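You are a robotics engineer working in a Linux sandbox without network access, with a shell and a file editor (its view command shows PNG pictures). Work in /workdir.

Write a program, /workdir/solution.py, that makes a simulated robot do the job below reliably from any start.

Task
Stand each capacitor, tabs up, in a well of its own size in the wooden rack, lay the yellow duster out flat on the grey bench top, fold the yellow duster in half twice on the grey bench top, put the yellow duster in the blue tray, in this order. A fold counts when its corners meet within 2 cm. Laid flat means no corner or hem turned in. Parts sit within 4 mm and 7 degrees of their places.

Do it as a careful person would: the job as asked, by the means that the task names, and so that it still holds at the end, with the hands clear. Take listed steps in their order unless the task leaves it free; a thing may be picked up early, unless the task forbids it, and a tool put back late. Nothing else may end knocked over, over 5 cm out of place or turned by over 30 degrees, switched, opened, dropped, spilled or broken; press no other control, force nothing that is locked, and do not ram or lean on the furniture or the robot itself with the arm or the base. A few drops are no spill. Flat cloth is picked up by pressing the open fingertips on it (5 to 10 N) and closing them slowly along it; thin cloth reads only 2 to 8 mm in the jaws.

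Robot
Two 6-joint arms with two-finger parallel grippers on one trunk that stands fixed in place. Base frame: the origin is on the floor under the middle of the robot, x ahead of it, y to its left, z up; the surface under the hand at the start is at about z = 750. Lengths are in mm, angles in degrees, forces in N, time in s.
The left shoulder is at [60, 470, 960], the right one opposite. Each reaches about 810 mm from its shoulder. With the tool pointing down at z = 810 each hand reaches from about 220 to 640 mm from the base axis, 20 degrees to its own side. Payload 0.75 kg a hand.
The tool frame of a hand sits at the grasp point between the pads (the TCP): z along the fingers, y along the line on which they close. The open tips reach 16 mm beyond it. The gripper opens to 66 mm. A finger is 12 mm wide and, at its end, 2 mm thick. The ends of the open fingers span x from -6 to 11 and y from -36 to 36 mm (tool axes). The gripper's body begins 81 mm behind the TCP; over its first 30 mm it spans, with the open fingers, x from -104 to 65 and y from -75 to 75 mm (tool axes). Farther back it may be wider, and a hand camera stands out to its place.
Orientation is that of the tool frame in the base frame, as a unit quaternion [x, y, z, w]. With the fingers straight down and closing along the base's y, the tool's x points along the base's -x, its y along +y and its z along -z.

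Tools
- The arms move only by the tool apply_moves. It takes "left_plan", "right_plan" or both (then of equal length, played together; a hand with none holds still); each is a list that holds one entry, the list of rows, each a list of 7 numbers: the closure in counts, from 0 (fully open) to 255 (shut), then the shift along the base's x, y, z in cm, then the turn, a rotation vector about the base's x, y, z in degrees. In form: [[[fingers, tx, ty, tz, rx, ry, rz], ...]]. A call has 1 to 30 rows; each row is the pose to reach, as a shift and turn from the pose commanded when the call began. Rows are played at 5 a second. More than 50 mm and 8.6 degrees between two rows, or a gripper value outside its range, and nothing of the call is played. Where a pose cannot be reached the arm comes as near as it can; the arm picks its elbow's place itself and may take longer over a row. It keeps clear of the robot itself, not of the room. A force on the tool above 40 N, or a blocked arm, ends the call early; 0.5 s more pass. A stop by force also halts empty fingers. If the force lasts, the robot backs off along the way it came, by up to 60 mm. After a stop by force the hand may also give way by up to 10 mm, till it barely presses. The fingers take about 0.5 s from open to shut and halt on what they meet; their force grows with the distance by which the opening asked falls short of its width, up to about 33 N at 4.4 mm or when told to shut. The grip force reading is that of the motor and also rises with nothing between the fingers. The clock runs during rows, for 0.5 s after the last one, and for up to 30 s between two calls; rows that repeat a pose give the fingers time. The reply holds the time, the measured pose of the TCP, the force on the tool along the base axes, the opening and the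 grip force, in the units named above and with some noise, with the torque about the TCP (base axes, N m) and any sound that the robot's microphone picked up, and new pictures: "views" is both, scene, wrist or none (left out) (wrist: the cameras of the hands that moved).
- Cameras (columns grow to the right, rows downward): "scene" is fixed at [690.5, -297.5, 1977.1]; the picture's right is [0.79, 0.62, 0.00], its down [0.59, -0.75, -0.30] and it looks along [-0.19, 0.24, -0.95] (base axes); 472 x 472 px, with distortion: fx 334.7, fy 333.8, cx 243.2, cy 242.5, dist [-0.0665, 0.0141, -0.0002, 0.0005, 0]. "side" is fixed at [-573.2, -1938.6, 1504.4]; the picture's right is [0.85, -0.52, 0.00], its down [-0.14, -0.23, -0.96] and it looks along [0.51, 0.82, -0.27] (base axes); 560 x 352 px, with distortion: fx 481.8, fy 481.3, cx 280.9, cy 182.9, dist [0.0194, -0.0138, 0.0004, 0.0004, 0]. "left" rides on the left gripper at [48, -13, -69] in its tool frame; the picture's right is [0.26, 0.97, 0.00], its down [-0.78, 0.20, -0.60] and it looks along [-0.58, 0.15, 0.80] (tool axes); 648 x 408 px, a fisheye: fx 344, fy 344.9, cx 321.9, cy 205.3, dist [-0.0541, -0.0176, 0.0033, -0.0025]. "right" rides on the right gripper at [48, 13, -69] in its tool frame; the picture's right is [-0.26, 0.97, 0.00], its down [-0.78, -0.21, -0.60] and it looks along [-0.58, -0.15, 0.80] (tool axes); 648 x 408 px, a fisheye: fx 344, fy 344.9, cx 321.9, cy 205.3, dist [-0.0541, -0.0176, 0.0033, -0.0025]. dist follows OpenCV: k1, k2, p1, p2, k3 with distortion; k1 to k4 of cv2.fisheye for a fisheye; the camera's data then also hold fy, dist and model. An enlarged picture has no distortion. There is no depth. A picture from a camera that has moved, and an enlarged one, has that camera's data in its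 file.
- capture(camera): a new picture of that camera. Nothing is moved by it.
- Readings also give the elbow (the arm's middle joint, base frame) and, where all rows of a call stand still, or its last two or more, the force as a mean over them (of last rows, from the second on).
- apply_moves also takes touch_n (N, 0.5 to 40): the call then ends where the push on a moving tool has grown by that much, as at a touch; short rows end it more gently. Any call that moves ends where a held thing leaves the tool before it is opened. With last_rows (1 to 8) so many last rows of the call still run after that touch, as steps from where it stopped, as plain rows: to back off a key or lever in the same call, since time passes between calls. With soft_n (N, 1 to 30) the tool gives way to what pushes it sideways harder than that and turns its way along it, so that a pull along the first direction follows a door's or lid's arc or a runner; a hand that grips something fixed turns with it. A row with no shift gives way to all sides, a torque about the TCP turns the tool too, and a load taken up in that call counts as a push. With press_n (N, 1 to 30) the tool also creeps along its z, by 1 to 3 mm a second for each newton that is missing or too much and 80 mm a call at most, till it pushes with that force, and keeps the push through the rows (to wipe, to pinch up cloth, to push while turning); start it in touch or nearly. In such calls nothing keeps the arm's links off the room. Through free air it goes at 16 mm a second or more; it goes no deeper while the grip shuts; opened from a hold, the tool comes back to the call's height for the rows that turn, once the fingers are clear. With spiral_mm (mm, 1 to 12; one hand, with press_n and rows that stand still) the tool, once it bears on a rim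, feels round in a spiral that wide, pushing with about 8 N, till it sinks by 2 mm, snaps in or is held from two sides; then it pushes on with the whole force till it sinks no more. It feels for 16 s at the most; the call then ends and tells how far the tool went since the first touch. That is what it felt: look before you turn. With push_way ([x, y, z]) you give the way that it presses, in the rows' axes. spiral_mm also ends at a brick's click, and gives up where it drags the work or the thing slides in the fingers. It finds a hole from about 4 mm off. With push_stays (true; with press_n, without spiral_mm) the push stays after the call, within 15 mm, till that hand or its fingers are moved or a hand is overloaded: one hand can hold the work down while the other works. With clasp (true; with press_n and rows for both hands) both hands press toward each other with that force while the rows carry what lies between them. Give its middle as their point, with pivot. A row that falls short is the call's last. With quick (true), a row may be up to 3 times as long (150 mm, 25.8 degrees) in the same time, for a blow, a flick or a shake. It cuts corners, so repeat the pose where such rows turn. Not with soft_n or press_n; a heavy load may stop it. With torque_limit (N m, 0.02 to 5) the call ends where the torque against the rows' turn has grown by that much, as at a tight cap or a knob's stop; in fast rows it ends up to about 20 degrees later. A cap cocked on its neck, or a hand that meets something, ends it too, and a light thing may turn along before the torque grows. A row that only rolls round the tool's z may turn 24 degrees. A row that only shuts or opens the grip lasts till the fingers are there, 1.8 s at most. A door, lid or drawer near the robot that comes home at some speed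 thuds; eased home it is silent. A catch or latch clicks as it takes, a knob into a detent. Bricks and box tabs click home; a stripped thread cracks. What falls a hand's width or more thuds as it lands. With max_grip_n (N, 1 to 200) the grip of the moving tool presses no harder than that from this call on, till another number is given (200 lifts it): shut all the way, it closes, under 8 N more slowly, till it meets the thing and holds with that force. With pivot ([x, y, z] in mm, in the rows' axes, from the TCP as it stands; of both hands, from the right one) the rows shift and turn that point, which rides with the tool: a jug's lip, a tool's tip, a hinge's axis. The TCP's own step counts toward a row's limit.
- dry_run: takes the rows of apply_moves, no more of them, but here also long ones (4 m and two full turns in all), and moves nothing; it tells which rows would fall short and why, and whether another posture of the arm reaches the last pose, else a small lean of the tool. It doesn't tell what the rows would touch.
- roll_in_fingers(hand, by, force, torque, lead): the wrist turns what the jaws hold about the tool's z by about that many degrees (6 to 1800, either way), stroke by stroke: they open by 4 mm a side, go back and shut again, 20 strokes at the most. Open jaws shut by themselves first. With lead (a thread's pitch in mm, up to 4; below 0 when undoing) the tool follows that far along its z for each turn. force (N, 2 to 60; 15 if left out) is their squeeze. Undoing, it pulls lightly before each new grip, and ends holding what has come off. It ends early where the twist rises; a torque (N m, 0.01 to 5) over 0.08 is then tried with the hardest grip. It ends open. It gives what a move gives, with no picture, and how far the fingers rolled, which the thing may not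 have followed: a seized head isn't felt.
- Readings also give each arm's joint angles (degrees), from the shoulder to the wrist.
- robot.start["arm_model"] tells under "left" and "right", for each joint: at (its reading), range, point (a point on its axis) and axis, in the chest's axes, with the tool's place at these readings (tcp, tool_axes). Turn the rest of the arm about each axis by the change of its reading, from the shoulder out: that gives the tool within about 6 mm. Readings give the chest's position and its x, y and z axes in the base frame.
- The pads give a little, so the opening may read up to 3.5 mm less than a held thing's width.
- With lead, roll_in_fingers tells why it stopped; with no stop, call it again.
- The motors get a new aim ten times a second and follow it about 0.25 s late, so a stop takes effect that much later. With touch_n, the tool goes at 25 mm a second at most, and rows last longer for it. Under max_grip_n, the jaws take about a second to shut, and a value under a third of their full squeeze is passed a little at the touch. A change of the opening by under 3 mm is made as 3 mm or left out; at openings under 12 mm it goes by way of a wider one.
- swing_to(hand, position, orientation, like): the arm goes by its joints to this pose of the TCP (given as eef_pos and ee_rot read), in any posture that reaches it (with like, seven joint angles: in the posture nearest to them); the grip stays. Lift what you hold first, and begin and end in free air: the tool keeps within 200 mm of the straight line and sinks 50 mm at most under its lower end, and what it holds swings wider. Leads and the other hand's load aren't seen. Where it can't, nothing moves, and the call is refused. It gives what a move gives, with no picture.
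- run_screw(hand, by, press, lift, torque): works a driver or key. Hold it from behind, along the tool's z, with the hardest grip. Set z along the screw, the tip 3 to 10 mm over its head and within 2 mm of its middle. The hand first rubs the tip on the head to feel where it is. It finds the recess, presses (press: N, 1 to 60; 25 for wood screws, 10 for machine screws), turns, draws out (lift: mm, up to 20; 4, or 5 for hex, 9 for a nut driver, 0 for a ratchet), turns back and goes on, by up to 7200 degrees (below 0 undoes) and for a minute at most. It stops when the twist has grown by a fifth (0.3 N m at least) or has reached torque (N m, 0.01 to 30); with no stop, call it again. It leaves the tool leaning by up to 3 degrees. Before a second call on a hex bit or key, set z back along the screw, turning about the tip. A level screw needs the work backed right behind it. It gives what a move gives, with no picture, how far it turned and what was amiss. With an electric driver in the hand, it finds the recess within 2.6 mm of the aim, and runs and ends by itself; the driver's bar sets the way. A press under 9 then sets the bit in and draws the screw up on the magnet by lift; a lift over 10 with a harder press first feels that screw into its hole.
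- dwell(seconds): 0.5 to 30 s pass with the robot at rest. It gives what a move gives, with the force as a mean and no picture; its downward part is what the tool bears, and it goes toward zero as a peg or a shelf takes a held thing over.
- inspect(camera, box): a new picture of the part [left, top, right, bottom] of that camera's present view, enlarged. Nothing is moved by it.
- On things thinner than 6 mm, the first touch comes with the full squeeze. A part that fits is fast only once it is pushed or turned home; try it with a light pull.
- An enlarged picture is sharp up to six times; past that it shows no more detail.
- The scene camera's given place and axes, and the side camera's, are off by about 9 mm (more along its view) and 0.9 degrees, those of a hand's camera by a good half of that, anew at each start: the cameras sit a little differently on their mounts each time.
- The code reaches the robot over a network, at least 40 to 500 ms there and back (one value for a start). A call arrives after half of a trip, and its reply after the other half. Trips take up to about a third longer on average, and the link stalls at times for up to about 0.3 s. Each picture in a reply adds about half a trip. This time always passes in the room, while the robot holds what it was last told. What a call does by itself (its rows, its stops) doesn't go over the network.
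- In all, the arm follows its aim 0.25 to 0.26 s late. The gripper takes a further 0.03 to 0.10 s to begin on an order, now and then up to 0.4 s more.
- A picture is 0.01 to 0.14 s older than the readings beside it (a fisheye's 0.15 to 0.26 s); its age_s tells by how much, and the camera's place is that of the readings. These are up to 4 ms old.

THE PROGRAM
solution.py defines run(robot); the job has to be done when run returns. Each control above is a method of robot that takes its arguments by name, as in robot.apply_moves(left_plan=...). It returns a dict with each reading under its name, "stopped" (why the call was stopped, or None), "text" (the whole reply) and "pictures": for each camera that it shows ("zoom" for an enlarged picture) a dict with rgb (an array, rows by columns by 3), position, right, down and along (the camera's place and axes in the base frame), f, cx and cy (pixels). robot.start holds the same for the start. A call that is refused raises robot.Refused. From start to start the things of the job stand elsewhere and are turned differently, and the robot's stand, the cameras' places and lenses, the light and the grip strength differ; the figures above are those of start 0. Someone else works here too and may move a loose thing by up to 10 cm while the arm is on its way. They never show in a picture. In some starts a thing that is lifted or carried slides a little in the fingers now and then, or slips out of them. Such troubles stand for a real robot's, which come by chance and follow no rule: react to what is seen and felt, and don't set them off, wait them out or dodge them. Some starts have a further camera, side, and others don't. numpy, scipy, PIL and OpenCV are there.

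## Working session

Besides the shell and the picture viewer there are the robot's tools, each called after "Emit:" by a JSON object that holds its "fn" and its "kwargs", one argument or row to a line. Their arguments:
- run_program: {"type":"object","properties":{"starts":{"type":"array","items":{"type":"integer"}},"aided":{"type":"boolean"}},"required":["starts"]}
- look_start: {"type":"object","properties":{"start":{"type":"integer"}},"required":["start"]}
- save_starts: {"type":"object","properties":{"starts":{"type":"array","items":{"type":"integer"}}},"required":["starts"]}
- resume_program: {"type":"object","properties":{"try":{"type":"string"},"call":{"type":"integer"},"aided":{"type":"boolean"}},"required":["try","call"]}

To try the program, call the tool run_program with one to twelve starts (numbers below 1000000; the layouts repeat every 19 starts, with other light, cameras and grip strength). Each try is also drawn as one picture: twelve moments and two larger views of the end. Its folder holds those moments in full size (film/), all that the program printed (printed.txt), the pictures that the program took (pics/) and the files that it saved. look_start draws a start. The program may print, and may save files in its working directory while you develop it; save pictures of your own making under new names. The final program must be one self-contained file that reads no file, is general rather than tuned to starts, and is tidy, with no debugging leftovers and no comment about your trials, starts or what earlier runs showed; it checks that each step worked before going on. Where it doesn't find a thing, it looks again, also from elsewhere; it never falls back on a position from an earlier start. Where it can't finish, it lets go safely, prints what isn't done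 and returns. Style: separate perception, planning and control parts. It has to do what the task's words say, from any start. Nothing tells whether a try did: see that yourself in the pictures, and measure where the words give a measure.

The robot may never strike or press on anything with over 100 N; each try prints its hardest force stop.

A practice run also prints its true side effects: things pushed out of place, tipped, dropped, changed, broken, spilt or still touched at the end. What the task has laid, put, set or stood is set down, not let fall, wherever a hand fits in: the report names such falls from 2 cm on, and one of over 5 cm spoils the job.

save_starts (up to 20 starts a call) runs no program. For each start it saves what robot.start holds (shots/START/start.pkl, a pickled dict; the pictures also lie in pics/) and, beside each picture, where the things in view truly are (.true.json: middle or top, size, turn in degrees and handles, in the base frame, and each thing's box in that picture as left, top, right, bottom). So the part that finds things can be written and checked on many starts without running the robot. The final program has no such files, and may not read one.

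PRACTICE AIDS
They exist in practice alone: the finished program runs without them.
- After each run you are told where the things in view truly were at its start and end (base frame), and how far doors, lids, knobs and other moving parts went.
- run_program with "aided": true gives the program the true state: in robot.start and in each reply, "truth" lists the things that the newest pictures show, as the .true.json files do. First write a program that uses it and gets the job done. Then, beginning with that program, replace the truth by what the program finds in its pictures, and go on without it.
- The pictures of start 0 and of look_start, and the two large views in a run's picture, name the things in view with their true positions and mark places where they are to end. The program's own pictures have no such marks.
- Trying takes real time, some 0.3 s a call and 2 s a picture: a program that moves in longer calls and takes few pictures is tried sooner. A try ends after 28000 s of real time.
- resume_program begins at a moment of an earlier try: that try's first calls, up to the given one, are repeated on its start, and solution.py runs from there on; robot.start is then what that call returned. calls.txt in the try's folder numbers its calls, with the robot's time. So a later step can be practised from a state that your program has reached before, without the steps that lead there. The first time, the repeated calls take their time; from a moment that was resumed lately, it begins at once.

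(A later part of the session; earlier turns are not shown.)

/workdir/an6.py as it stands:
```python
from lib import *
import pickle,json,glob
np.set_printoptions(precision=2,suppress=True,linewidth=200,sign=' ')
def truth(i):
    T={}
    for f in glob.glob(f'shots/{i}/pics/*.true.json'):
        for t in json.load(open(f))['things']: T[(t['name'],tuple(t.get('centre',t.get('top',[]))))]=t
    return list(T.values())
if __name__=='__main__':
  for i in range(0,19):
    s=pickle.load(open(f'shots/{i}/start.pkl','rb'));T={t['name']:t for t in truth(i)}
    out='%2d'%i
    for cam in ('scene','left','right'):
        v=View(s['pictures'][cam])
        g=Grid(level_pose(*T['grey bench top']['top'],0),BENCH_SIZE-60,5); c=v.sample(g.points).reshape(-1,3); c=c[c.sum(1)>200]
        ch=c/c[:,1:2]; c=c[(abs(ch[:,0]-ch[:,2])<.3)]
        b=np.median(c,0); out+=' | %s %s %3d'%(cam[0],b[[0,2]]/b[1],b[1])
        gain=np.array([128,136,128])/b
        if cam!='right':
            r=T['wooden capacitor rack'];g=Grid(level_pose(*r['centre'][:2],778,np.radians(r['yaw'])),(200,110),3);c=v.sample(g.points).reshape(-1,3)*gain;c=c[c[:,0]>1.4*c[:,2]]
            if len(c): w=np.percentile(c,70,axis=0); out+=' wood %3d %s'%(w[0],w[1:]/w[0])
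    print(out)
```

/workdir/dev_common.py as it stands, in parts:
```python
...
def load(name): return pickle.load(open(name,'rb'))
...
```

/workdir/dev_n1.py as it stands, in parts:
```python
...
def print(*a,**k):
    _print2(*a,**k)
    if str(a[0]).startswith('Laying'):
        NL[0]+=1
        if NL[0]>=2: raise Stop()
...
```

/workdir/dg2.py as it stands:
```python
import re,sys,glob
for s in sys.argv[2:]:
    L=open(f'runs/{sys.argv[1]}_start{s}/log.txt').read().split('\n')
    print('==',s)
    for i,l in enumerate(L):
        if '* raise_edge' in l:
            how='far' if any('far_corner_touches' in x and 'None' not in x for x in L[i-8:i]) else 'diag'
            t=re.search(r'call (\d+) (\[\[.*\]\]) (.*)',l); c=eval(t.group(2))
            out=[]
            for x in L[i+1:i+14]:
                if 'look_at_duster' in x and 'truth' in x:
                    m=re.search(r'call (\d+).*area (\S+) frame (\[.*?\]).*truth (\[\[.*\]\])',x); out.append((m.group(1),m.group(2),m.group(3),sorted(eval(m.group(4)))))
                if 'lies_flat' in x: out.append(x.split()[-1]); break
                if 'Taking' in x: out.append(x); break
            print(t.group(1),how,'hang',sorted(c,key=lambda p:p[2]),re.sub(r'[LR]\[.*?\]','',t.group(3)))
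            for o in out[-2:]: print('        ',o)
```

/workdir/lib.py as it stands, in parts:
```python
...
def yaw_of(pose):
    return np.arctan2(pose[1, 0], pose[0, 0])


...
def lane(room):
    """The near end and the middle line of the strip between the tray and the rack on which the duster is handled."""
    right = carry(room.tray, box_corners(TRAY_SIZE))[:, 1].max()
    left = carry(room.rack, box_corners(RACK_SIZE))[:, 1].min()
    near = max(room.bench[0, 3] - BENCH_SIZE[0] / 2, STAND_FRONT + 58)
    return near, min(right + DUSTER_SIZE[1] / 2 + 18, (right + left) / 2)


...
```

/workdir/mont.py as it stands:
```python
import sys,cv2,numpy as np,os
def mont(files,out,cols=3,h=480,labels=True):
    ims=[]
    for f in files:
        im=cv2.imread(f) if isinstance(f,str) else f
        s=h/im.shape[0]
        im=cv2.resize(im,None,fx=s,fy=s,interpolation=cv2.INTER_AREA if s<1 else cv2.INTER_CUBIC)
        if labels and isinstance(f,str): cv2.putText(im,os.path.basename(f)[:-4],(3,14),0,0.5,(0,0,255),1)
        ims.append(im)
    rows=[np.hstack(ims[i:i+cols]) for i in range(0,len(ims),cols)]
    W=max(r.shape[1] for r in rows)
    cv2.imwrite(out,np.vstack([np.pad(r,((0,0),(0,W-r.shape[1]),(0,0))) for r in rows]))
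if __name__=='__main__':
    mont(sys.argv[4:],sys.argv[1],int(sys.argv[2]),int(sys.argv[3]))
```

```bash
cd /workdir && cat dev_common.py; cat an41.py; cat build.py; cat ed.py; sed -n 228,240p src/e_duster.py
```

```text
import pickle, time, os
np.set_printoptions(precision=2,suppress=True,linewidth=200,sign=' ')
class Spy:
    """Wraps the robot: keeps the newest truth and a log of calls."""
    def __init__(s,robot): s.r=robot; s.start=robot.start; s.Refused=robot.Refused; s.truth={}; s.before=0; s.log=[]; s.last=robot.start; s.t=0; s.note(robot.start)
    def note(s,r):
        for t in r.get('truth') or []:
            if 'capacitor' in t['name'] and 'rack' not in t['name']: continue
            s.truth[t['name']]=t
        if r.get('truth'): s.all=r['truth']
        s.t=r.get('t',s.t)
    def __getattr__(s,name):
        f=getattr(s.r,name)
        def g(**kw):
            t=time.time(); r=f(**kw); s.note(r); s.last=r
            s.log.append((name,{k:v for k,v in kw.items()},{k:v for k,v in r.items() if k not in('pictures',)},time.time()-t))
            return r
        return g
def save_state(rig,name,**extra):
    r=rig.robot; rig.robot=None
    pickle.dump((rig.__dict__,extra),open(name,'wb')) ; rig.robot=r
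def P(p,yaw=0,lean=0,roll=0): return make_pose(p,tool_axes(yaw,lean,roll))
def save_view(v,name): cv2.imwrite(name,np.clip(v.rgb,0,255).astype(np.uint8)[...,::-1])
class _U(pickle.Unpickler):
    def find_class(s,m,n): return globals()[n] if n in globals() and not m.startswith(('numpy','builtins','copyreg','scipy')) else super().find_class(m,n)
class _P(pickle.Pickler):
    def reducer_override(s,o):
        if isinstance(o,type) and globals().get(o.__name__) is o and o.__module__==__name__: return (eval,('__import__("builtins").KLASS["%s"]'%o.__name__,))
        return NotImplemented
import builtins; builtins.KLASS=globals()
def dump(o,name): _P(open(name,'wb')).dump(o)
def load(name): return pickle.load(open(name,'rb'))
def save_state(rig,name,**extra):
    spy=rig.robot; d=dict(rig.__dict__); d.pop('robot')
    n=getattr(spy,'before',0)+len(spy.log); dump((d,extra,n),name+'.pkl'); print('STATE',name,'call',n,'t',spy.t,'real',round(sum(l[3] for l in spy.log)))
def load_state(robot,name):
    d,extra,n=load(name); rig=Rig.__new__(Rig); rig.__dict__.update(d)
    if robot is not None: rig.robot=Spy(robot); rig.robot.before=n
    return rig,extra
_LOG=[None]
def print(*a,**k):
    if __name__ in('__main__','off') and not os.path.exists('solution.py') or os.getcwd()=='/workdir': return builtins.print(*a,**k)
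    if _LOG[0] is None: _LOG[0]=open('log.txt','w')
    builtins.print(*a,**k,file=_LOG[0],flush=True)
FMT={}
def trace(*names):
    for n in names:
        def mk(f,n):
            def g(*a,**k):
                try: r=f(*a,**k)
                except Trouble as e:
                    print(' ',n,'TROUBLE',e,'call',SPY.before+len(SPY.log),'t',SPY.t); raise
                print(' ',n,'call',SPY.before+len(SPY.log),'t',SPY.t,FMT.get(n,lambda r,a:'')(r,a)); return r
            return g
        globals()[n]=mk(globals()[n],n)
# dry run of the cloth plans with a fake robot that follows perfectly
from off import *
import lib
rig,E=load_state(None,'runs/012_start13/racked.pkl'); L,R=rig.arms
rooms=load('rooms.pkl')
class Fake(Rig):
    def know_command(s,a): pass
    def move(s,routes,speed=160,spin=36,free=True):
        arms=list(routes); timed=timed_rows([[a.pose]+list(routes[a]) for a in arms],speed,spin)
        tr=[a.joints_along(p) for a,p in zip(arms,timed)]
        s.t+=len(timed[0])*.2+.9
        for k in range(len(timed[0])):
            for a,t in zip(arms,tr): a.joints=t[k]
            for a in arms:
                c=s.room.clearance(a.pose,a.opening if a.closure<250 else 5)
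                if c<s.worst[0]: s.worst=(round(c),s.tag,a.side,a.tip.round())
                pit=np.degrees(a.joints[4])
                if pit<s.pitch[0]: s.pitch=(round(pit),s.tag,a.side)
            g=hands_gap(L.pose,R.pose)
            if g<s.gap[0]: s.gap=(round(g),s.tag)
            if s.show and k%s.show==0: print('    ',s.tag,*[(a.tip.round(),a.pose[:3,2].round(2)) for a in s.arms],round(g))
    def press(s,routes,f,openings=None):
        for a in routes:
            a.joints=a.joints_along(routes[a])[-1]
            if openings is not None: o=np.max(openings[-1]); a.closure=closure_for(o); a.opening=max(2,o)
        s.t+=2; return {'stopped':None}
    def grip(s,o,rows=1):
        for a in o: a.closure=closure_for(o[a]); a.opening=max(2,o[a])
rig.__class__=Fake; rig.show=0
def tag(t): rig.tag=t
def fake_view(rig,a):
    class V: position=(a.pose@a.model.seat)[:3,3]
    return V,None
lib.hand_view=fake_view
def rect(x,y,size,yaw=0):
    fp=Footprint.__new__(Footprint); fp.grid=Grid(make_pose((x,y,751.5)),(480,420),1.0)
    fp.cloth=within(carry(inverse(level_pose(x,y,0,np.radians(yaw))),fp.grid.points),np.array(size,float)); fp.drift=lambda *a:np.zeros(3); return fp
def start(room):
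    rig.room=room; rig.worst=(99,); rig.gap=(999,); rig.pitch=(99,); rig.t=0
    for a in rig.arms: a.joints=a.model.joints_for(resting_pose(a.side)); a.closure=0; a.opening=66
def ts(t): return (t.arm.side[0],t.point[:2].round(),round(t.yaw),round(t.lean))
def dry(room,holder,keep=True,apex='near',PICK=1):
    start(room); near,mid=lane(room); dx=room.bench[0,3]-600
    tag('first'); t=any_touch(room,[holder],np.array([389+dx,125 if holder is L else 0,751.5]),40.)
    hover(rig,[t]); pinch_up(rig,[t],7); tag('hang'); hang_up(rig,room,holder); tag('low')
    class Sil:
        def __init__(s,v,h,top): s.origin=v.position; s.left=np.cross(UP,unit(at_height(top-s.origin,0))); s.p=top+(20,10,-462)
        def tips(s,n): return unit(s.p-s.origin)[None]
        def section(s,p): return np.array([-1,1])*(20+PICK*s.left[1]*30)
    lib.Silhouette=Sil
    take_lowest_corner(rig,room,holder); print('   yaw',round(degrees_of(rig.other(holder).pose[:3,2])),end=' '); tag('diag')
    class FP:
        follows=lambda *a:0; drift=lambda *a:np.zeros(3)
        def corners(s):
            k=holder if apex=='near' else rig.other(holder); p=at_height(k.tip+(195,-k.sign*125,0),751.5); a=unit(at_height(k.tip-p,0))
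            return [Corner(p,np.array([a,square_to(a,np.array([0,-k.sign,0.]))]),1,0)]
    lib.look_at_duster=lambda *a:FP()
    t,fp=lay_from_diagonal(rig,room,holder,holder if keep else None)
    tag('apex'); release(rig,t.arm)
    if not keep: release(rig,rig.other(t.arm)); stand_back(rig,rig.other(t.arm))
    aim(rig,[t],fp); pinch_up(rig,[t],7)
    if keep:
        lib.look_afresh=lambda *a:(stand_back(rig),rect(near+200,mid,DUSTER_SIZE))[1]
        tag('raise'); raise_edge(rig,room); tag('lay'); lay_away(rig,room); tag('back'); stand_back(rig)
    else: tag('down'); put_down(rig,room)
    return ts(t),rig.worst,rig.gap,rig.pitch,round(rig.t)
def folds(room,yaw=0):
    start(room); near,mid=lane(room); out=[]
    def see(fp): lib.look_afresh=lambda *a:(stand_back(rig),fp)[1]; return fp
    lib.lies_flat=lambda fp:True; rig.look=lambda a:None; lib.edge_near=lambda v,p,w:p-3*w
    fp=see(rect(near+208,mid,DUSTER_SIZE,yaw)); out+=map(ts,first_fold_touches(room,rig.arms,fp))
    tag('f1'); fold_away(rig,room); out.append(rig.worst); rig.worst=(99,)
    fp=see(rect(FIRST_HANG_X+124,mid,(198,298),yaw)); out+=map(ts,second_fold_touches(room,rig.arms,fp))
    fps=[fp,rect(FIRST_HANG_X+124,mid,(198,285),yaw),rect(FIRST_HANG_X+120,mid,(198,272),yaw)]
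    lib.look_afresh=lambda *a:(stand_back(rig),fps.pop(0))[1]
    tag('f2'); fold_rightward(rig,room); out.append(rig.worst); rig.worst=(99,)
    fps=[rect(FIRST_HANG_X+124,mid+35,(200,150),yaw),rect(*room.tray[:2,3]+(0,90),(200,150),yaw),rect(*room.tray[:2,3],(200,150),yaw)]
    lib.look_afresh=lambda *a:(stand_back(rig),fps.pop(0))[1]
    tag('tray'); rig.room=room.with_open_tray(); draw_into_tray(rig,room)
    return out,rig.worst,rig.gap,rig.pitch,round(rig.t)
if __name__=='__main__':
  if 'f' in sys.argv:
    for s in (range(19) if "all" in sys.argv else (1,10,14)):
        try: print(s,*folds(rooms[s]))
        except Trouble as e: print(s,'TROUBLE',rig.tag,e)
  else:
   for s,args in [(s,(L,)) for s in (13,1,11,15)]+[(s,a) for s in (1,11) for a in ((R,),(L,False,'far',-1),(L,False),(R,True,'near',-1))]:
    try: print(s,args[0].side,args[1:],*dry(rooms[s],*args))
    except Trouble as e: print(s,args[0].side,args[1:],'TROUBLE',rig.tag,e)
import glob,sys
s=''.join(open(f).read() for f in sorted(glob.glob('/workdir/src/*.py')))
open('/workdir/lib.py','w').write(s)
if len(sys.argv)>1:
    if sys.argv[1]=='lib': sys.exit()
    s+='\n'+open('/workdir/dev_common.py').read()+''.join('\n'+open(f).read() for f in sys.argv[1:])
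open('/workdir/solution.py','w').write(s.rstrip()+'\n')
def sub(path, old, new):
    s=open(path).read(); assert s.count(old)==1, (path, old, s.count(old)); open(path,'w').write(s.replace(old,new))
def between(path,a,b,new):
    s=open(path).read(); i=s.index(a); j=s.index(b,i) if b else len(s); open(path,'w').write(s[:i]+new+s[j:])
    return min(tips, key=lambda tip: tip[0][2] + 8 * max(0.0, tip[1] - 3) + 2 * max(0.0, flat_distance(tip[0], top) - 110))[0]


def place_above_tip(silhouettes, tip, height):
    """A point of the hanging duster at this height, as near to its lowest tip as there is room for the fingers."""
    point, sides, asides = at_height(tip, height), np.array([each.left for each in silhouettes]), []
    for each in silhouettes:
        ends = each.section(point)
        asides.append(np.clip(np.clip(0, *ends) + np.array([-18, 18]), *ends).mean())
    return point + np.linalg.solve(sides.T @ sides + 0.1 * np.eye(3), sides.T @ asides)


def lies_flat(footprint):
```

```bash
cd /workdir && for s in 0 2 7 8 9 11 13 17; do echo == $s; grep -h '\* raise_edge' runs/118_start$s/log.txt | cut -c1-200; done; python3 dg2.py 118 0 2 7 8 9 11 13 17 | cut -c1-230; python3 - <<'E'
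from off import *
rooms=load('rooms.pkl')
for s in range(19):
    r=rooms[s]; print(s,lane(r), None if r.card is None else (r.card[:2,3].round(),round(np.degrees(yaw_of(r.card)))))
E
```

```text
== 0
   * raise_edge call 313 [[195, -83, 777], [269, 191, 782], [284, 143, 1136], [268, -70, 1130]] L[262, 134, 1149] 2.0 R[263, -61, 1150] 1.7
   * raise_edge call 492 [[208, -84, 774], [278, 195, 794], [283, 132, 1146], [267, -67, 1139]] L[264, 132, 1148] 2.0 R[264, -59, 1148] 2.0
== 2
   * raise_edge call 542 [[267, -64, 1132], [263, 145, 1140], [177, 116, 797], [260, -64, 779]] L[247, 131, 1149] 2.6 R[245, -57, 1144] 2.2
== 7
   * raise_edge call 425 [[271, -59, 1149], [274, 156, 1115], [290, 136, 758], [312, -94, 792]] L[264, 129, 1150] 2.3 R[266, -63, 1149] 2.2
   * raise_edge call 516 [[271, -38, 1140], [274, 136, 1144], [274, 122, 763], [278, -92, 795]] L[261, 119, 1147] 2.0 R[260, -55, 1149] 2.3
   * raise_edge call 631 [[244, -81, 762], [248, 197, 787], [280, 138, 1136], [268, -92, 1125]] L[264, 126, 1147] 2.0 R[265, -63, 1149] 1.8
   * raise_edge call 810 [[280, -67, 1133], [281, 142, 1135], [277, 167, 768], [285, -107, 780]] L[266, 128, 1148] 1.4 R[266, -64, 1149] 1.8
== 8
   * raise_edge call 328 [[249, -68, 1165], [269, 137, 1145], [258, 173, 776], [297, -94, 798]] L[247, 128, 1150] 1.9 R[248, -63, 1157] 1.6
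   * raise_edge call 357 [[264, -74, 1152], [252, 139, 1135], [264, 176, 784], [254, -111, 790]] L[247, 127, 1149] 2.5 R[247, -62, 1158] 2.2
   * raise_edge call 575 [[236, 182, 775], [270, -84, 775], [263, -60, 1144], [266, 132, 1139]] L[248, 125, 1150] 1.9 R[249, -64, 1147] 2.2
   * raise_edge call 659 [[264, 171, 792], [258, -97, 778], [265, -72, 1147], [253, 139, 1139]] L[248, 125, 1151] 1.9 R[245, -66, 1149] 2.2
   * raise_edge call 688 [[281, 178, 791], [294, -74, 793], [254, -63, 1149], [272, 131, 1153]] L[249, 126, 1153] 2.5 R[250, -66, 1153] 1.6
   * raise_edge call 1013 [[259, 127, 1154], [264, -75, 1148], [256, -98, 766], [301, 150, 789]] L[249, 126, 1150] 1.9 R[248, -65, 1148] 3.7
   * raise_edge call 1043 [[267, 137, 1148], [254, -74, 1135], [227, -98, 770], [271, 183, 793]] L[248, 128, 1154] 1.9 R[245, -62, 1150] 2.2
== 9
   * raise_edge call 519 [[279, 131, 1154], [275, -78, 1144], [285, -106, 774], [297, 158, 768]] L[265, 130, 1149] 1.8 R[266, -63, 1149] 2.4
== 11
   * raise_edge call 298 [[266, 129, 1149], [271, -63, 1153], [308, -120, 782], [255, 148, 763]] L[247, 131, 1151] 2.0 R[248, -64, 1152] 2.0
   * raise_edge call 382 [[260, 128, 1153], [268, -61, 1136], [267, -82, 769], [267, 197, 804]] L[246, 129, 1149] 2.3 R[247, -62, 1146] 1.6
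   * raise_edge call 411 [[261, 125, 1133], [246, -83, 1133], [236, -92, 760], [277, 172, 792]] L[247, 129, 1150] 2.7 R[249, -64, 1149] 1.6
== 13
   * raise_edge call 403 [[274, 137, 1126], [283, -79, 1136], [304, -91, 790], [298, 169, 803]] L[263, 120, 1150] 1.9 R[263, -71, 1147] 2.7
== 17
   * raise_edge call 301 [[231, -103, 783], [226, 158, 823], [261, 129, 1155], [269, -66, 1142]] L[248, 129, 1149] 1.7 R[246, -62, 1151] 2.5
   * raise_edge call 385 [[268, 140, 1150], [260, -76, 1131], [179, -60, 793], [294, 171, 826]] L[248, 130, 1151] 1.9 R[247, -61, 1151] 1.9
   * raise_edge call 486 [[257, 130, 1157], [263, -68, 1136], [211, -120, 790], [280, 157, 790]] L[247, 129, 1151] 2.1 R[245, -60, 1146] 2.9
   * raise_edge call 515 [[267, 134, 1143], [245, -65, 1128], [215, -89, 766], [277, 180, 793]] L[247, 133, 1152] 2.1 R[246, -61, 1149] 1.7
== 0
313 diag hang [[195, -83, 777], [269, 191, 782], [268, -70, 1130], [284, 143, 1136]]  2.0  1.7
         ('331', '117.1', '[400, 299]', [[252, 177, 751], [259, -115, 754], [647, 190, 751], [648, -107, 751]])
         True
492 diag hang [[208, -84, 774], [278, 195, 794], [267, -67, 1139], [283, 132, 1146]]  2.0  2.0
         ('510', '115.3', '[400, 298]', [[258, -101, 751], [264, 193, 751], [643, -111, 753], [660, 180, 751]])
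         True
== 2
542 diag hang [[260, -64, 779], [177, 116, 797], [267, -64, 1132], [263, 145, 1140]]  2.6  2.2
         ('560', '112.8', '[402, 296]', [[241, -86, 751], [254, 208, 751], [627, -119, 752], [636, 173, 751]])
         True
== 7
425 diag hang [[290, 136, 758], [312, -94, 792], [274, 156, 1115], [271, -59, 1149]]  2.3  2.2
         ('443', '108.1', '[396, 299]', [[245, 163, 751], [307, -116, 751], [629, 173, 751], [649, -112, 751]])
         False
516 diag hang [[274, 122, 763], [278, -92, 795], [271, -38, 1140], [274, 136, 1144]]  2.0  2.3
         ('534', '112.2', '[397, 298]', [[252, 174, 752], [257, -124, 751], [645, -78, 751], [648, 178, 751]])
         False
631 diag hang [[244, -81, 762], [248, 197, 787], [268, -92, 1125], [280, 138, 1136]]  2.0  1.8
         ('649', '116.4', '[396, 299]', [[242, -103, 752], [253, 191, 752], [639, -111, 753], [646, 179, 751]])
         True
810 diag hang [[277, 167, 768], [285, -107, 780], [280, -67, 1133], [281, 142, 1135]]  1.4  1.8
         ('828', '115.4', '[399, 299]', [[242, -98, 736], [254, 191, 756], [628, -126, 752], [643, 166, 758]])
         False
== 8
328 diag hang [[258, 173, 776], [297, -94, 798], [269, 137, 1145], [249, -68, 1165]]  1.9  1.6
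         ('346', '113.3', '[395, 298]', [[237, 187, 751], [245, -108, 751], [621, -119, 761], [632, 167, 751]])
         False
357 far hang [[264, 176, 784], [254, -111, 790], [252, 139, 1135], [264, -74, 1152]]  2.5  2.2
         ('375', '115.4', '[399, 297]', [[235, -106, 751], [238, 188, 751], [625, 176, 751], [627, -116, 754]])
         True
575 diag hang [[236, 182, 775], [270, -84, 775], [266, 132, 1139], [263, -60, 1144]]  1.9  2.2
         ('593', '114.0', '[397, 298]', [[242, 181, 758], [286, -81, 751], [628, -121, 751], [634, 170, 756]])
         False
659 diag hang [[258, -97, 778], [264, 171, 792], [253, 139, 1139], [265, -72, 1147]]  1.9  2.2
         ('677', '101.9', '[387, 299]', [[278, 164, 761], [286, -85, 751], [618, 188, 755], [633, -101, 751]])
         False
688 far hang [[281, 178, 791], [294, -74, 793], [254, -63, 1149], [272, 131, 1153]]  2.5  1.6
         ('706', '99.1', '[378, 295]', [[280, 175, 762], [287, -73, 751], [606, 184, 771], [628, -103, 752]])
         False
1013 diag hang [[256, -98, 766], [301, 150, 789], [264, -75, 1148], [259, 127, 1154]]  1.9  3.7
         ('1032', '113.5', '[395, 296]', [[237, -117, 757], [266, 173, 751], [631, -115, 752], [631, 174, 751]])
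         False
1043 far hang [[227, -98, 770], [271, 183, 793], [254, -74, 1135], [267, 137, 1148]]  1.9  2.2
         ('1061', '115.8', '[395, 298]', [[237, -114, 757], [239, 179, 751], [626, 182, 751], [631, -110, 752]])
         True
== 9
519 diag hang [[297, 158, 768], [285, -106, 774], [275, -78, 1144], [279, 131, 1154]]  1.8  2.4
         ('537', '116.3', '[400, 297]', [[255, -104, 751], [264, 192, 753], [648, -110, 759], [660, 179, 751]])
         True
== 11
298 diag hang [[255, 148, 763], [308, -120, 782], [266, 129, 1149], [271, -63, 1153]]  2.0  2.0
         ('316', '97.5', '[399, 272]', [[246, 157, 751], [334, -113, 751], [623, -109, 753], [642, 154, 751]])
         False
382 diag hang [[267, -82, 769], [267, 197, 804], [268, -61, 1136], [260, 128, 1153]]  2.3  1.6
         ('400', '114.2', '[403, 298]', [[240, -102, 753], [307, 172, 751], [631, -115, 758], [643, 173, 751]])
         False
411 far hang [[236, -92, 760], [277, 172, 792], [261, 125, 1133], [246, -83, 1133]]  2.7  1.6
         ('429', '113.1', '[400, 300]', [[237, -114, 753], [265, 178, 751], [627, 187, 751], [631, -106, 751]])
         False
== 13
403 diag hang [[304, -91, 790], [298, 169, 803], [274, 137, 1126], [283, -79, 1136]]  1.9  2.7
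         ('421', '111.8', '[396, 297]', [[262, -113, 757], [286, 179, 751], [622, -119, 751], [665, 157, 751]])
         False
== 17
301 diag hang [[231, -103, 783], [226, 158, 823], [269, -66, 1142], [261, 129, 1155]]  1.7  2.5
         ('319', '102.8', '[393, 296]', [[243, -97, 751], [285, 196, 751], [639, -102, 751], [641, 157, 751]])
         False
385 diag hang [[179, -60, 793], [294, 171, 826], [260, -76, 1131], [268, 140, 1150]]  1.9  1.9
         ('403', '97.2', '[386, 295]', [[253, -109, 756], [290, 184, 751], [631, -94, 755], [642, 184, 764]])
         False
486 diag hang [[211, -120, 790], [280, 157, 790], [263, -68, 1136], [257, 130, 1157]]  2.1  2.9
         ('504', '113.8', '[399, 297]', [[253, -120, 761], [294, 128, 751], [634, -107, 755], [638, 188, 751]])
         False
515 far hang [[215, -89, 766], [277, 180, 793], [245, -65, 1128], [267, 134, 1143]]  2.1  1.7
         ('533', '116.4', '[397, 297]', [[234, 183, 751], [240, -109, 763], [618, -112, 751], [631, 182, 752]])
         True
0 (np.float64(260.0), np.float64(30.0)) (array([ 698.,  358.]), 6)
1 (np.float64(260.0), np.float64(30.0)) (array([ 740.,  341.]), -6)
2 (236.0, np.float64(30.0)) (array([ 658.,  401.]), 2)
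3 (np.float64(260.0), np.float64(30.0)) (array([ 705.,  333.]), -10)
4 (np.float64(260.0), np.float64(30.0)) (array([ 743.,  381.]), 2)
5 (np.float64(260.0), np.float64(24.900793803570707)) (array([ 734.,  375.]), -1)
6 (np.float64(260.0), np.float64(30.0)) (array([ 728.,  347.]), -1)
7 (np.float64(260.0), np.float64(30.0)) (array([ 714.,  296.]), -1)
8 (236.0, np.float64(30.0)) (array([ 682.,  338.]), 0)
9 (np.float64(260.0), np.float64(30.0)) (array([ 762.,  390.]), -1)
10 (236.0, np.float64(30.0)) (array([ 697.,  370.]), 1)
11 (236.0, np.float64(30.0)) (array([ 679.,  327.]), 1)
12 (np.float64(260.0), np.float64(30.0)) (array([ 695.,  290.]), 8)
13 (np.float64(260.0), np.float64(30.0)) (array([ 740.,  381.]), -1)
14 (np.float64(260.0), np.float64(25.45353928239477)) (array([ 738.,  358.]), 1)
15 (np.float64(260.0), np.float64(30.0)) (array([ 635.,  384.]), 3)
16 (236.0, np.float64(30.0)) (array([ 643.,  381.]), 1)
17 (236.0, np.float64(30.0)) (array([ 678.,  410.]), 0)
18 (236.0, np.float64(30.0)) (array([ 692.,  379.]), -1)
```

```bash
cd /workdir && ls runs/118_start0 | head -30; sed -n 515,560p runs/118_start0/calls.txt | cut -c1-200; grep -n 'shut\|gathered\|fold_away x\|fold_rightward x\|near_width\|releasing' runs/118_start{0,7,9,17}/log.txt | cut -c1-190
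```

```text
01_take_by_short_edge.pkl
02_lay_out_flat.pkl
03_fold_away.pkl
04_fold_rightward.pkl
05_take_by_short_edge.pkl
06_lay_out_flat.pkl
07_fold_away.pkl
08_fold_rightward.pkl
calls.txt
end.pkl
film
film.png
log.txt
pics
printed.txt
racked.pkl
solution.py
surveyed.pkl
z0379_low.png
z0384_grip_ridge.png
z0545_low.png
z0550_grip_ridge.png
z0565_press_on.png
z0570_pinch_up.png
515 1125.6 s capture
516 1126.4 s capture
517 1129.4 s apply_moves
518 1131.1 s apply_moves
519 1136.6 s apply_moves
520 1138.2 s apply_moves
521 1139.8 s apply_moves
522 1141.8 s apply_moves
523 1146.8 s apply_moves
524 1147.3 s capture
525 1153.0 s apply_moves
526 1153.5 s capture
527 1155.5 s apply_moves
528 1157.7 s apply_moves
529 1162.5 s apply_moves
530 1163.0 s capture
531 1164.0 s inspect
532 1169.5 s apply_moves
533 1170.1 s capture
534 1170.8 s capture
535 1173.7 s apply_moves
536 1175.3 s apply_moves
537 1179.4 s apply_moves
538 1181.9 s apply_moves
539 1186.8 s apply_moves
540 1187.3 s capture
541 1188.2 s inspect
542 1193.6 s apply_moves
543 1194.2 s capture
544 1197.1 s apply_moves
545 1197.7 s inspect
546 1201.3 s apply_moves
547 1201.7 s capture
548 1204.8 s apply_moves
549 1205.3 s capture
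550 1206.0 s inspect
551 1208.5 s apply_moves
552 1213.7 s apply_moves
553 1214.2 s capture
554 1218.3 s apply_moves
555 1218.7 s capture
556 1220.3 s apply_moves
557 1222.5 s apply_moves
558 1227.4 s apply_moves
559 1227.9 s capture
560 1228.7 s inspect
runs/118_start0/log.txt:107:      gathered L[447, 165, 756] 2.3 R[457, -92, 758] 2.3
runs/118_start0/log.txt:109:   # fold_away x [266, 260, 263, 267] y [-107, 184, 189, -106] z [767, 769, 767, 768] spread 296 2.3 2.3 top 
runs/118_start0/log.txt:110:   # fold_away x [297, 320, 323, 294] y [-90, 202, 208, -87] z [757, 753, 751, 751] spread 299 2.3 2.3 top 
runs/118_start0/log.txt:111:      releasing L[475, 166, 813] 2.3 R[474, -92, 764] 2.3
runs/118_start0/log.txt:121:    near_width 300.0
runs/118_start0/log.txt:124:    near_width 282.0
runs/118_start0/log.txt:131:    near_width 276.0
runs/118_start0/log.txt:136:   # shut x [291, 307, 309, 294] y [-72, 179, 182, -76] z [756, 753, 751, 752] spread 258 44.6 2.6 top 
runs/118_start0/log.txt:137:   # shut x [293, 307, 309, 295] y [-71, 179, 182, -76] z [756, 753, 751, 752] spread 258 3.3 2.6 top 
runs/118_start0/log.txt:139:   # fold_rightward x [293, 284, 302, 305] y [147, 182, 182, 166] z [769, 794, 759, 752] spread 50 3.3 2.3 top 
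runs/118_start0/log.txt:140:   # fold_rightward x [304, 297, 316, 320] y [127, 129, 154, 154] z [751, 755, 753, 751] spread 34 3.3 2.3 top 
runs/118_start0/log.txt:141:      releasing L[473, 3, 774] 3.3 R[314, 2, 765] 2.3
runs/118_start0/log.txt:205:      gathered L[461, 169, 757] 2.3 R[456, -85, 758] 2.3
runs/118_start0/log.txt:207:   # fold_away x [255, 264, 263, 277] y [-108, 182, 177, -103] z [769, 770, 766, 773] spread 290 2.3 2.3 top 
runs/118_start0/log.txt:208:   # fold_away x [295, 316, 316, 301] y [-95, 198, 199, -91] z [752, 753, 751, 751] spread 295 2.3 2.3 top 
runs/118_start0/log.txt:209:      releasing L[475, 165, 812] 2.3 R[475, -92, 764] 2.3
runs/118_start0/log.txt:219:    near_width 297.0
runs/118_start0/log.txt:222:    near_width 272.0
runs/118_start0/log.txt:227:   # shut x [291, 304, 305, 298] y [-76, 181, 180, -77] z [751, 753, 751, 751] spread 258 44.6 3.0 top 
runs/118_start0/log.txt:228:   # shut x [294, 309, 309, 300] y [-77, 182, 181, -78] z [751, 753, 751, 751] spread 260 2.6 3.0 top 
runs/118_start0/log.txt:230:   # fold_rightward x [286, 289, 292, 294] y [145, 172, 174, 166] z [773, 779, 769, 767] spread 30 2.6 2.6 top 
runs/118_start0/log.txt:231:   # fold_rightward x [292, 299, 300, 300] y [128, 144, 146, 142] z [751, 754, 753, 751] spread 20 2.6 2.6 top 
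runs/118_start0/log.txt:232:      releasing L[472, 7, 767] 2.6 R[312, 6, 771] 2.6
runs/118_start0/log.txt:241:      gathered L[258, 499, 1024] 29.7 R[398, 7, 759] 4.0
runs/118_start0/log.txt:245:      releasing L[258, 500, 1024] 29.7 R[456, -305, 763] 4.0
runs/118_start7/log.txt:226:      gathered L[450, 165, 754] 2.3 R[443, -91, 758] 2.3
runs/118_start7/log.txt:228:   # fold_away x [248, 263, 267, 262] y [-114, 179, 178, -107] z [767, 763, 764, 768] spread 293 2.3 2.3 top 
runs/118_start7/log.txt:229:   # fold_away x [291, 296, 299, 296] y [-113, 183, 185, -107] z [752, 755, 753, 751] spread 298 2.3 2.2 top 
runs/118_start7/log.txt:230:      releasing L[478, 162, 765] 2.3 R[474, -97, 764] 2.2
runs/118_start7/log.txt:240:    near_width 296.0
runs/118_start7/log.txt:243:    near_width 279.0
runs/118_start7/log.txt:250:    near_width 270.0
runs/118_start7/log.txt:255:   # shut x [286, 292, 297, 293] y [-92, 168, 175, -96] z [754, 754, 752, 751] spread 271 44.1 2.2 top 
runs/118_start7/log.txt:256:   # shut x [288, 297, 302, 296] y [-92, 169, 175, -97] z [756, 754, 752, 751] spread 272 2.6 2.2 top 
runs/118_start7/log.txt:258:   # fold_rightward x [276, 284, 362, 433] y [138, 180, 166, 49] z [777, 785, 751, 753] spread 201 2.6 2.2 top 
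runs/118_start7/log.txt:259:   # fold_rightward x [294, 304, 377, 440] y [100, 136, 154, 19] z [751, 759, 751, 751] spread 180 2.7 2.2 top 
runs/118_start7/log.txt:260:      releasing L[457, 2, 769] 2.7 R[299, 6, 771] 2.2
runs/118_start9/log.txt:184:      gathered L[463, 165, 756] 2.4 R[455, -89, 759] 2.4
runs/118_start9/log.txt:186:   # fold_away x [269, 257, 253, 265] y [182, -108, -117, 178] z [769, 771, 771, 768] spread 299 2.4 2.4 top 
runs/118_start9/log.txt:187:   # fold_away x [301, 292, 291, 293] y [187, -108, -115, 184] z [751, 751, 752, 754] spread 302 2.4 2.4 top 
runs/118_start9/log.txt:188:      releasing L[472, 163, 766] 2.4 R[473, -96, 760] 2.4
runs/118_start9/log.txt:198:    near_width 300.0
runs/118_start9/log.txt:201:    near_width 274.0
runs/118_start9/log.txt:206:   # shut x [295, 288, 286, 289] y [168, -92, -95, 167] z [751, 751, 753, 755] spread 263 43.8 5.2 top 
runs/118_start9/log.txt:207:   # shut x [298, 289, 287, 293] y [169, -92, -95, 168] z [751, 751, 753, 754] spread 264 3.5 5.2 top 
runs/118_start9/log.txt:209:   # fold_rightward x [290, 288, 284, 287] y [164, 158, 149, 169] z [765, 764, 766, 777] spread 23 3.1 4.9 top 
runs/118_start9/log.txt:210:   # fold_rightward x [299, 297, 287, 297] y [147, 146, 127, 143] z [752, 751, 754, 756] spread 23 3.1 4.9 top 
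runs/118_start9/log.txt:211:      releasing L[468, 4, 773] 3.1 R[303, 5, 769] 4.9
runs/118_start9/log.txt:220:      gathered L[260, 500, 1025] 30.1 R[390, 3, 764] 3.8
runs/118_start9/log.txt:224:      releasing L[260, 500, 1025] 30.1 R[448, -305, 767] 3.5
runs/118_start17/log.txt:203:      gathered L[436, 166, 756] 2.3 R[429, -93, 754] 2.3
runs/118_start17/log.txt:205:   # fold_away x [268, 259, 247, 267] y [183, -108, -111, 175] z [768, 773, 769, 773] spread 295 2.3 2.3 top 
runs/118_start17/log.txt:206:   # fold_away x [299, 300, 292, 310] y [185, -111, -110, 173] z [751, 756, 765, 754] spread 296 2.3 2.3 top 
runs/118_start17/log.txt:207:      releasing L[475, 163, 768] 2.3 R[473, -95, 764] 2.3
runs/118_start17/log.txt:217:    near_width 296.0
runs/118_start17/log.txt:220:    near_width 272.0
runs/118_start17/log.txt:225:   # shut x [286, 294, 287, 284] y [164, -96, -94, 162] z [751, 754, 765, 752] spread 260 44.3 4.2 top 
runs/118_start17/log.txt:226:   # shut x [289, 297, 290, 287] y [166, -95, -94, 164] z [751, 755, 766, 752] spread 261 3.2 4.2 top 
runs/118_start17/log.txt:228:   # fold_rightward x [280, 288, 280, 282] y [168, 157, 141, 169] z [774, 769, 772, 793] spread 35 3.2 3.8 top 
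runs/118_start17/log.txt:229:   # fold_rightward x [288, 293, 283, 287] y [142, 143, 133, 137] z [754, 754, 751, 757] spread 14 3.2 3.6 top 
runs/118_start17/log.txt:230:      releasing L[461, 5, 766] 3.2 R[300, 4, 767] 3.6
runs/118_start17/log.txt:239:      gathered L[260, 499, 1025] 30.2 R[387, 4, 757] 4.6
runs/118_start17/log.txt:243:      releasing L[260, 499, 1025] 30.2 R[399, -307, 767] 4.6
```

```bash
cd /workdir && grep -h -A2 'gathered L\[4' runs/118_start*/log.txt | grep gathered
```

```text
      gathered L[447, 165, 756] 2.3 R[457, -92, 758] 2.3
      gathered L[461, 169, 757] 2.3 R[456, -85, 758] 2.3
      gathered L[436, 166, 756] 2.3 R[429, -93, 754] 2.3
      gathered L[446, 169, 756] 2.6 R[435, -81, 756] 2.2
      gathered L[450, 165, 754] 2.3 R[443, -91, 758] 2.3
      gathered L[437, 157, 758] 2.5 R[437, -92, 768] 2.2
      gathered L[435, 158, 758] 2.5 R[435, -100, 758] 2.5
      gathered L[463, 165, 756] 2.4 R[455, -89, 759] 2.4
```

```bash
cd /workdir && grep -n 'def find_bench' -A48 src/c_perception.py; grep -n 'def search_pose\|def best_place\|def search' -A30 src/c_perception.py | head -120
```

```text
227:def find_bench(view):
228-    """The pose of the bench top's middle."""
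229-    points, _, outwards = outline(box_corners(BENCH_SIZE), 10, 10)
230-    colours, grey = smooth(view.rgb, 0.7), bench_grey(smooth(view.rgb, 0.7))
231-    shifts = at_height(np.array(list(itertools.product(np.arange(420, 700, 3.0), np.arange(0, 230, 3.0)))), BENCH_Z)
232-    inner, outer = (shifts[:, None] + points + side * outwards for side in (-5, 5))
233-    contrast = ramp(np.linalg.norm(view.sample(inner, colours) - view.sample(outer, colours), axis=-1), 4, 45)
234-    return make_pose(shifts[np.argmax((contrast * view.sample(inner, grey) * view.shows(outer)).sum(1))])
235-
236-
237-def find_tray(view, guess, span, turns):
238-    """The pose of the middle of the tray's rim, or None."""
239-    grid = Grid(np.eye(4), TRAY_SIZE + 40, 4)
240-    weights = np.where(within(grid.local, TRAY_SIZE), 1.0, -1.0)
241-    evidence = (2 * ramp(blueness(view.rgb), 0.12, 0.25) - 1) * (1 - cloth_colour(view.rgb))
242-    score, pose = best_match(view, evidence, (grid, weights), guess, span, np.radians(np.arange(-turns, turns + 1, 4)))
243-    if score < 0.15:
244-        return None
245-    points, tangents, outwards = outline(box_corners(TRAY_SIZE), 6, 25)
246-    for reach in (12, 6, 3):
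247-        world, axes = carry(pose, points), pose[:3, :3].T
248-        edges = snap_to_edges(view, world, tangents @ axes, outwards @ axes, reach,
249-                              lambda inner, outer: blueness(inner) - blueness(outer), 0.08)
250-        if edges.found.sum() < 30:
251-            return None
252-        # A wall that faces the camera hides the rim's outer edge, and ends at its own foot.
253-        facing = np.sum(outwards @ axes * (view.position - world), 1) > 0
254-        seen = points - np.outer(facing, TRAY_SIZE[2] * UP)
255-        fit = least_squares(lambda x: np.r_[edges.misses(view, carry(pose @ level_pose(x[0], x[1], 0, x[2] / 100),
256-                                                                      seen + x[3] * outwards)), 0.5 * x[3], 0.01 * x],
257-                            np.zeros(4), loss='cauchy', f_scale=0.7)
258-        pose = pose @ level_pose(fit.x[0], fit.x[1], 0, fit.x[2] / 100)
259-    return pose
260-
261-
262-def find_card(view, bench):
263-    """The pose of the middle of the instruction card's front foot, or None."""
264-    level = view.rgb.mean(-1)
265-    paper = ramp(level, 145, 180) * ramp(-np.ptp(view.rgb, axis=-1) / (level + 1), -0.25, -0.17)
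266-    grey = bench_grey(smooth(view.rgb, 0.7))
267-    across, up = np.array([0, CARD_SIZE[1] / 2, 0]), np.array([CARD_RIDGE, 0, CARD_SIZE[2]])
268-    u, w = np.linspace(-0.97, 0.97, 28)[:, None], np.linspace(0.03, 0.5, 8)[:, None]
269-    inner = np.vstack([u * across + 0.015 * up, 0.975 * across + w * up, -0.975 * across + w * up])
270-    outer = np.vstack([u * across - (10, 0, 0), 1.05 * across + w * up, -1.05 * across + w * up])
271-
272-    def seen(poses, points, image):
273-        x, y, yaw = poses.T[:, :, None]
274-        return view.sample(np.stack([x + np.cos(yaw) * points[:, 0] - np.sin(yaw) * points[:, 1],
275-                                     y + np.sin(yaw) * points[:, 0] + np.cos(yaw) * points[:, 1],
159:def search_rack(view, guess, span, turns, hidden=None):
160-    """A rough pose of the rack's top within `span` mm and `turns` degrees of `guess`."""
161-    evidence = wood_evidence(view, hidden)
162-    _, rough = best_match(view, evidence, rack_template(4), guess, span, np.radians(np.arange(-turns, turns + 1, 4)))
163-    return best_match(view, evidence, rack_template(2), rough, 8, np.radians(np.arange(-3, 4)))[1]
164-
165-
166-def aim_at_rack(view, rack, hidden=None):
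167-    """Where a rack of known pose seems to be to a camera that may be turned by some degrees."""
168-    sight = rack[:3, 3] - view.position
169-    distance, across = np.linalg.norm(sight), unit(np.cross(rack[:3, 1], sight))
170-    screen = make_pose(rack[:3, 3], np.array([across, np.cross(unit(sight), across), unit(sight)]).T)
171-    grid, (plan, weights) = Grid(np.eye(4), (270, 270), 1.5), rack_template(1)
172-    rays = carry(screen, grid.local) - view.position
173-    top = view.position + rays * ((rack[2, 3] - view.position[2]) / np.minimum(rays[..., 2:], -1))
174-    cells = plan.cell(carry(inverse(rack), top)).astype(np.float32)
175-    template = cv2.remap(weights.astype(np.float32), cells[..., 0], cells[..., 1], cv2.INTER_LINEAR)
176-    yaws = np.radians(np.arange(-8, 9, 2))
177-    _, found = best_match(view, wood_evidence(view, hidden), (grid, template), screen, 0.14 * distance + 15, yaws)
178-    swing = turn(np.cross(unit(sight), unit(found[:3, 3] - view.position))) @ found[:3, :3] @ screen[:3, :3].T
179-    return make_pose(view.position + swing @ sight, swing @ rack[:3, :3])
180-
181-
182-@dataclass
183-class Sighting:
184-    """The rack's pose as one picture shows it, the weight of each of its free parts, and how many edge points agree."""
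185-    pose: np.ndarray
186-    information: np.ndarray
187-    support: int
188-    share: float
189-
```

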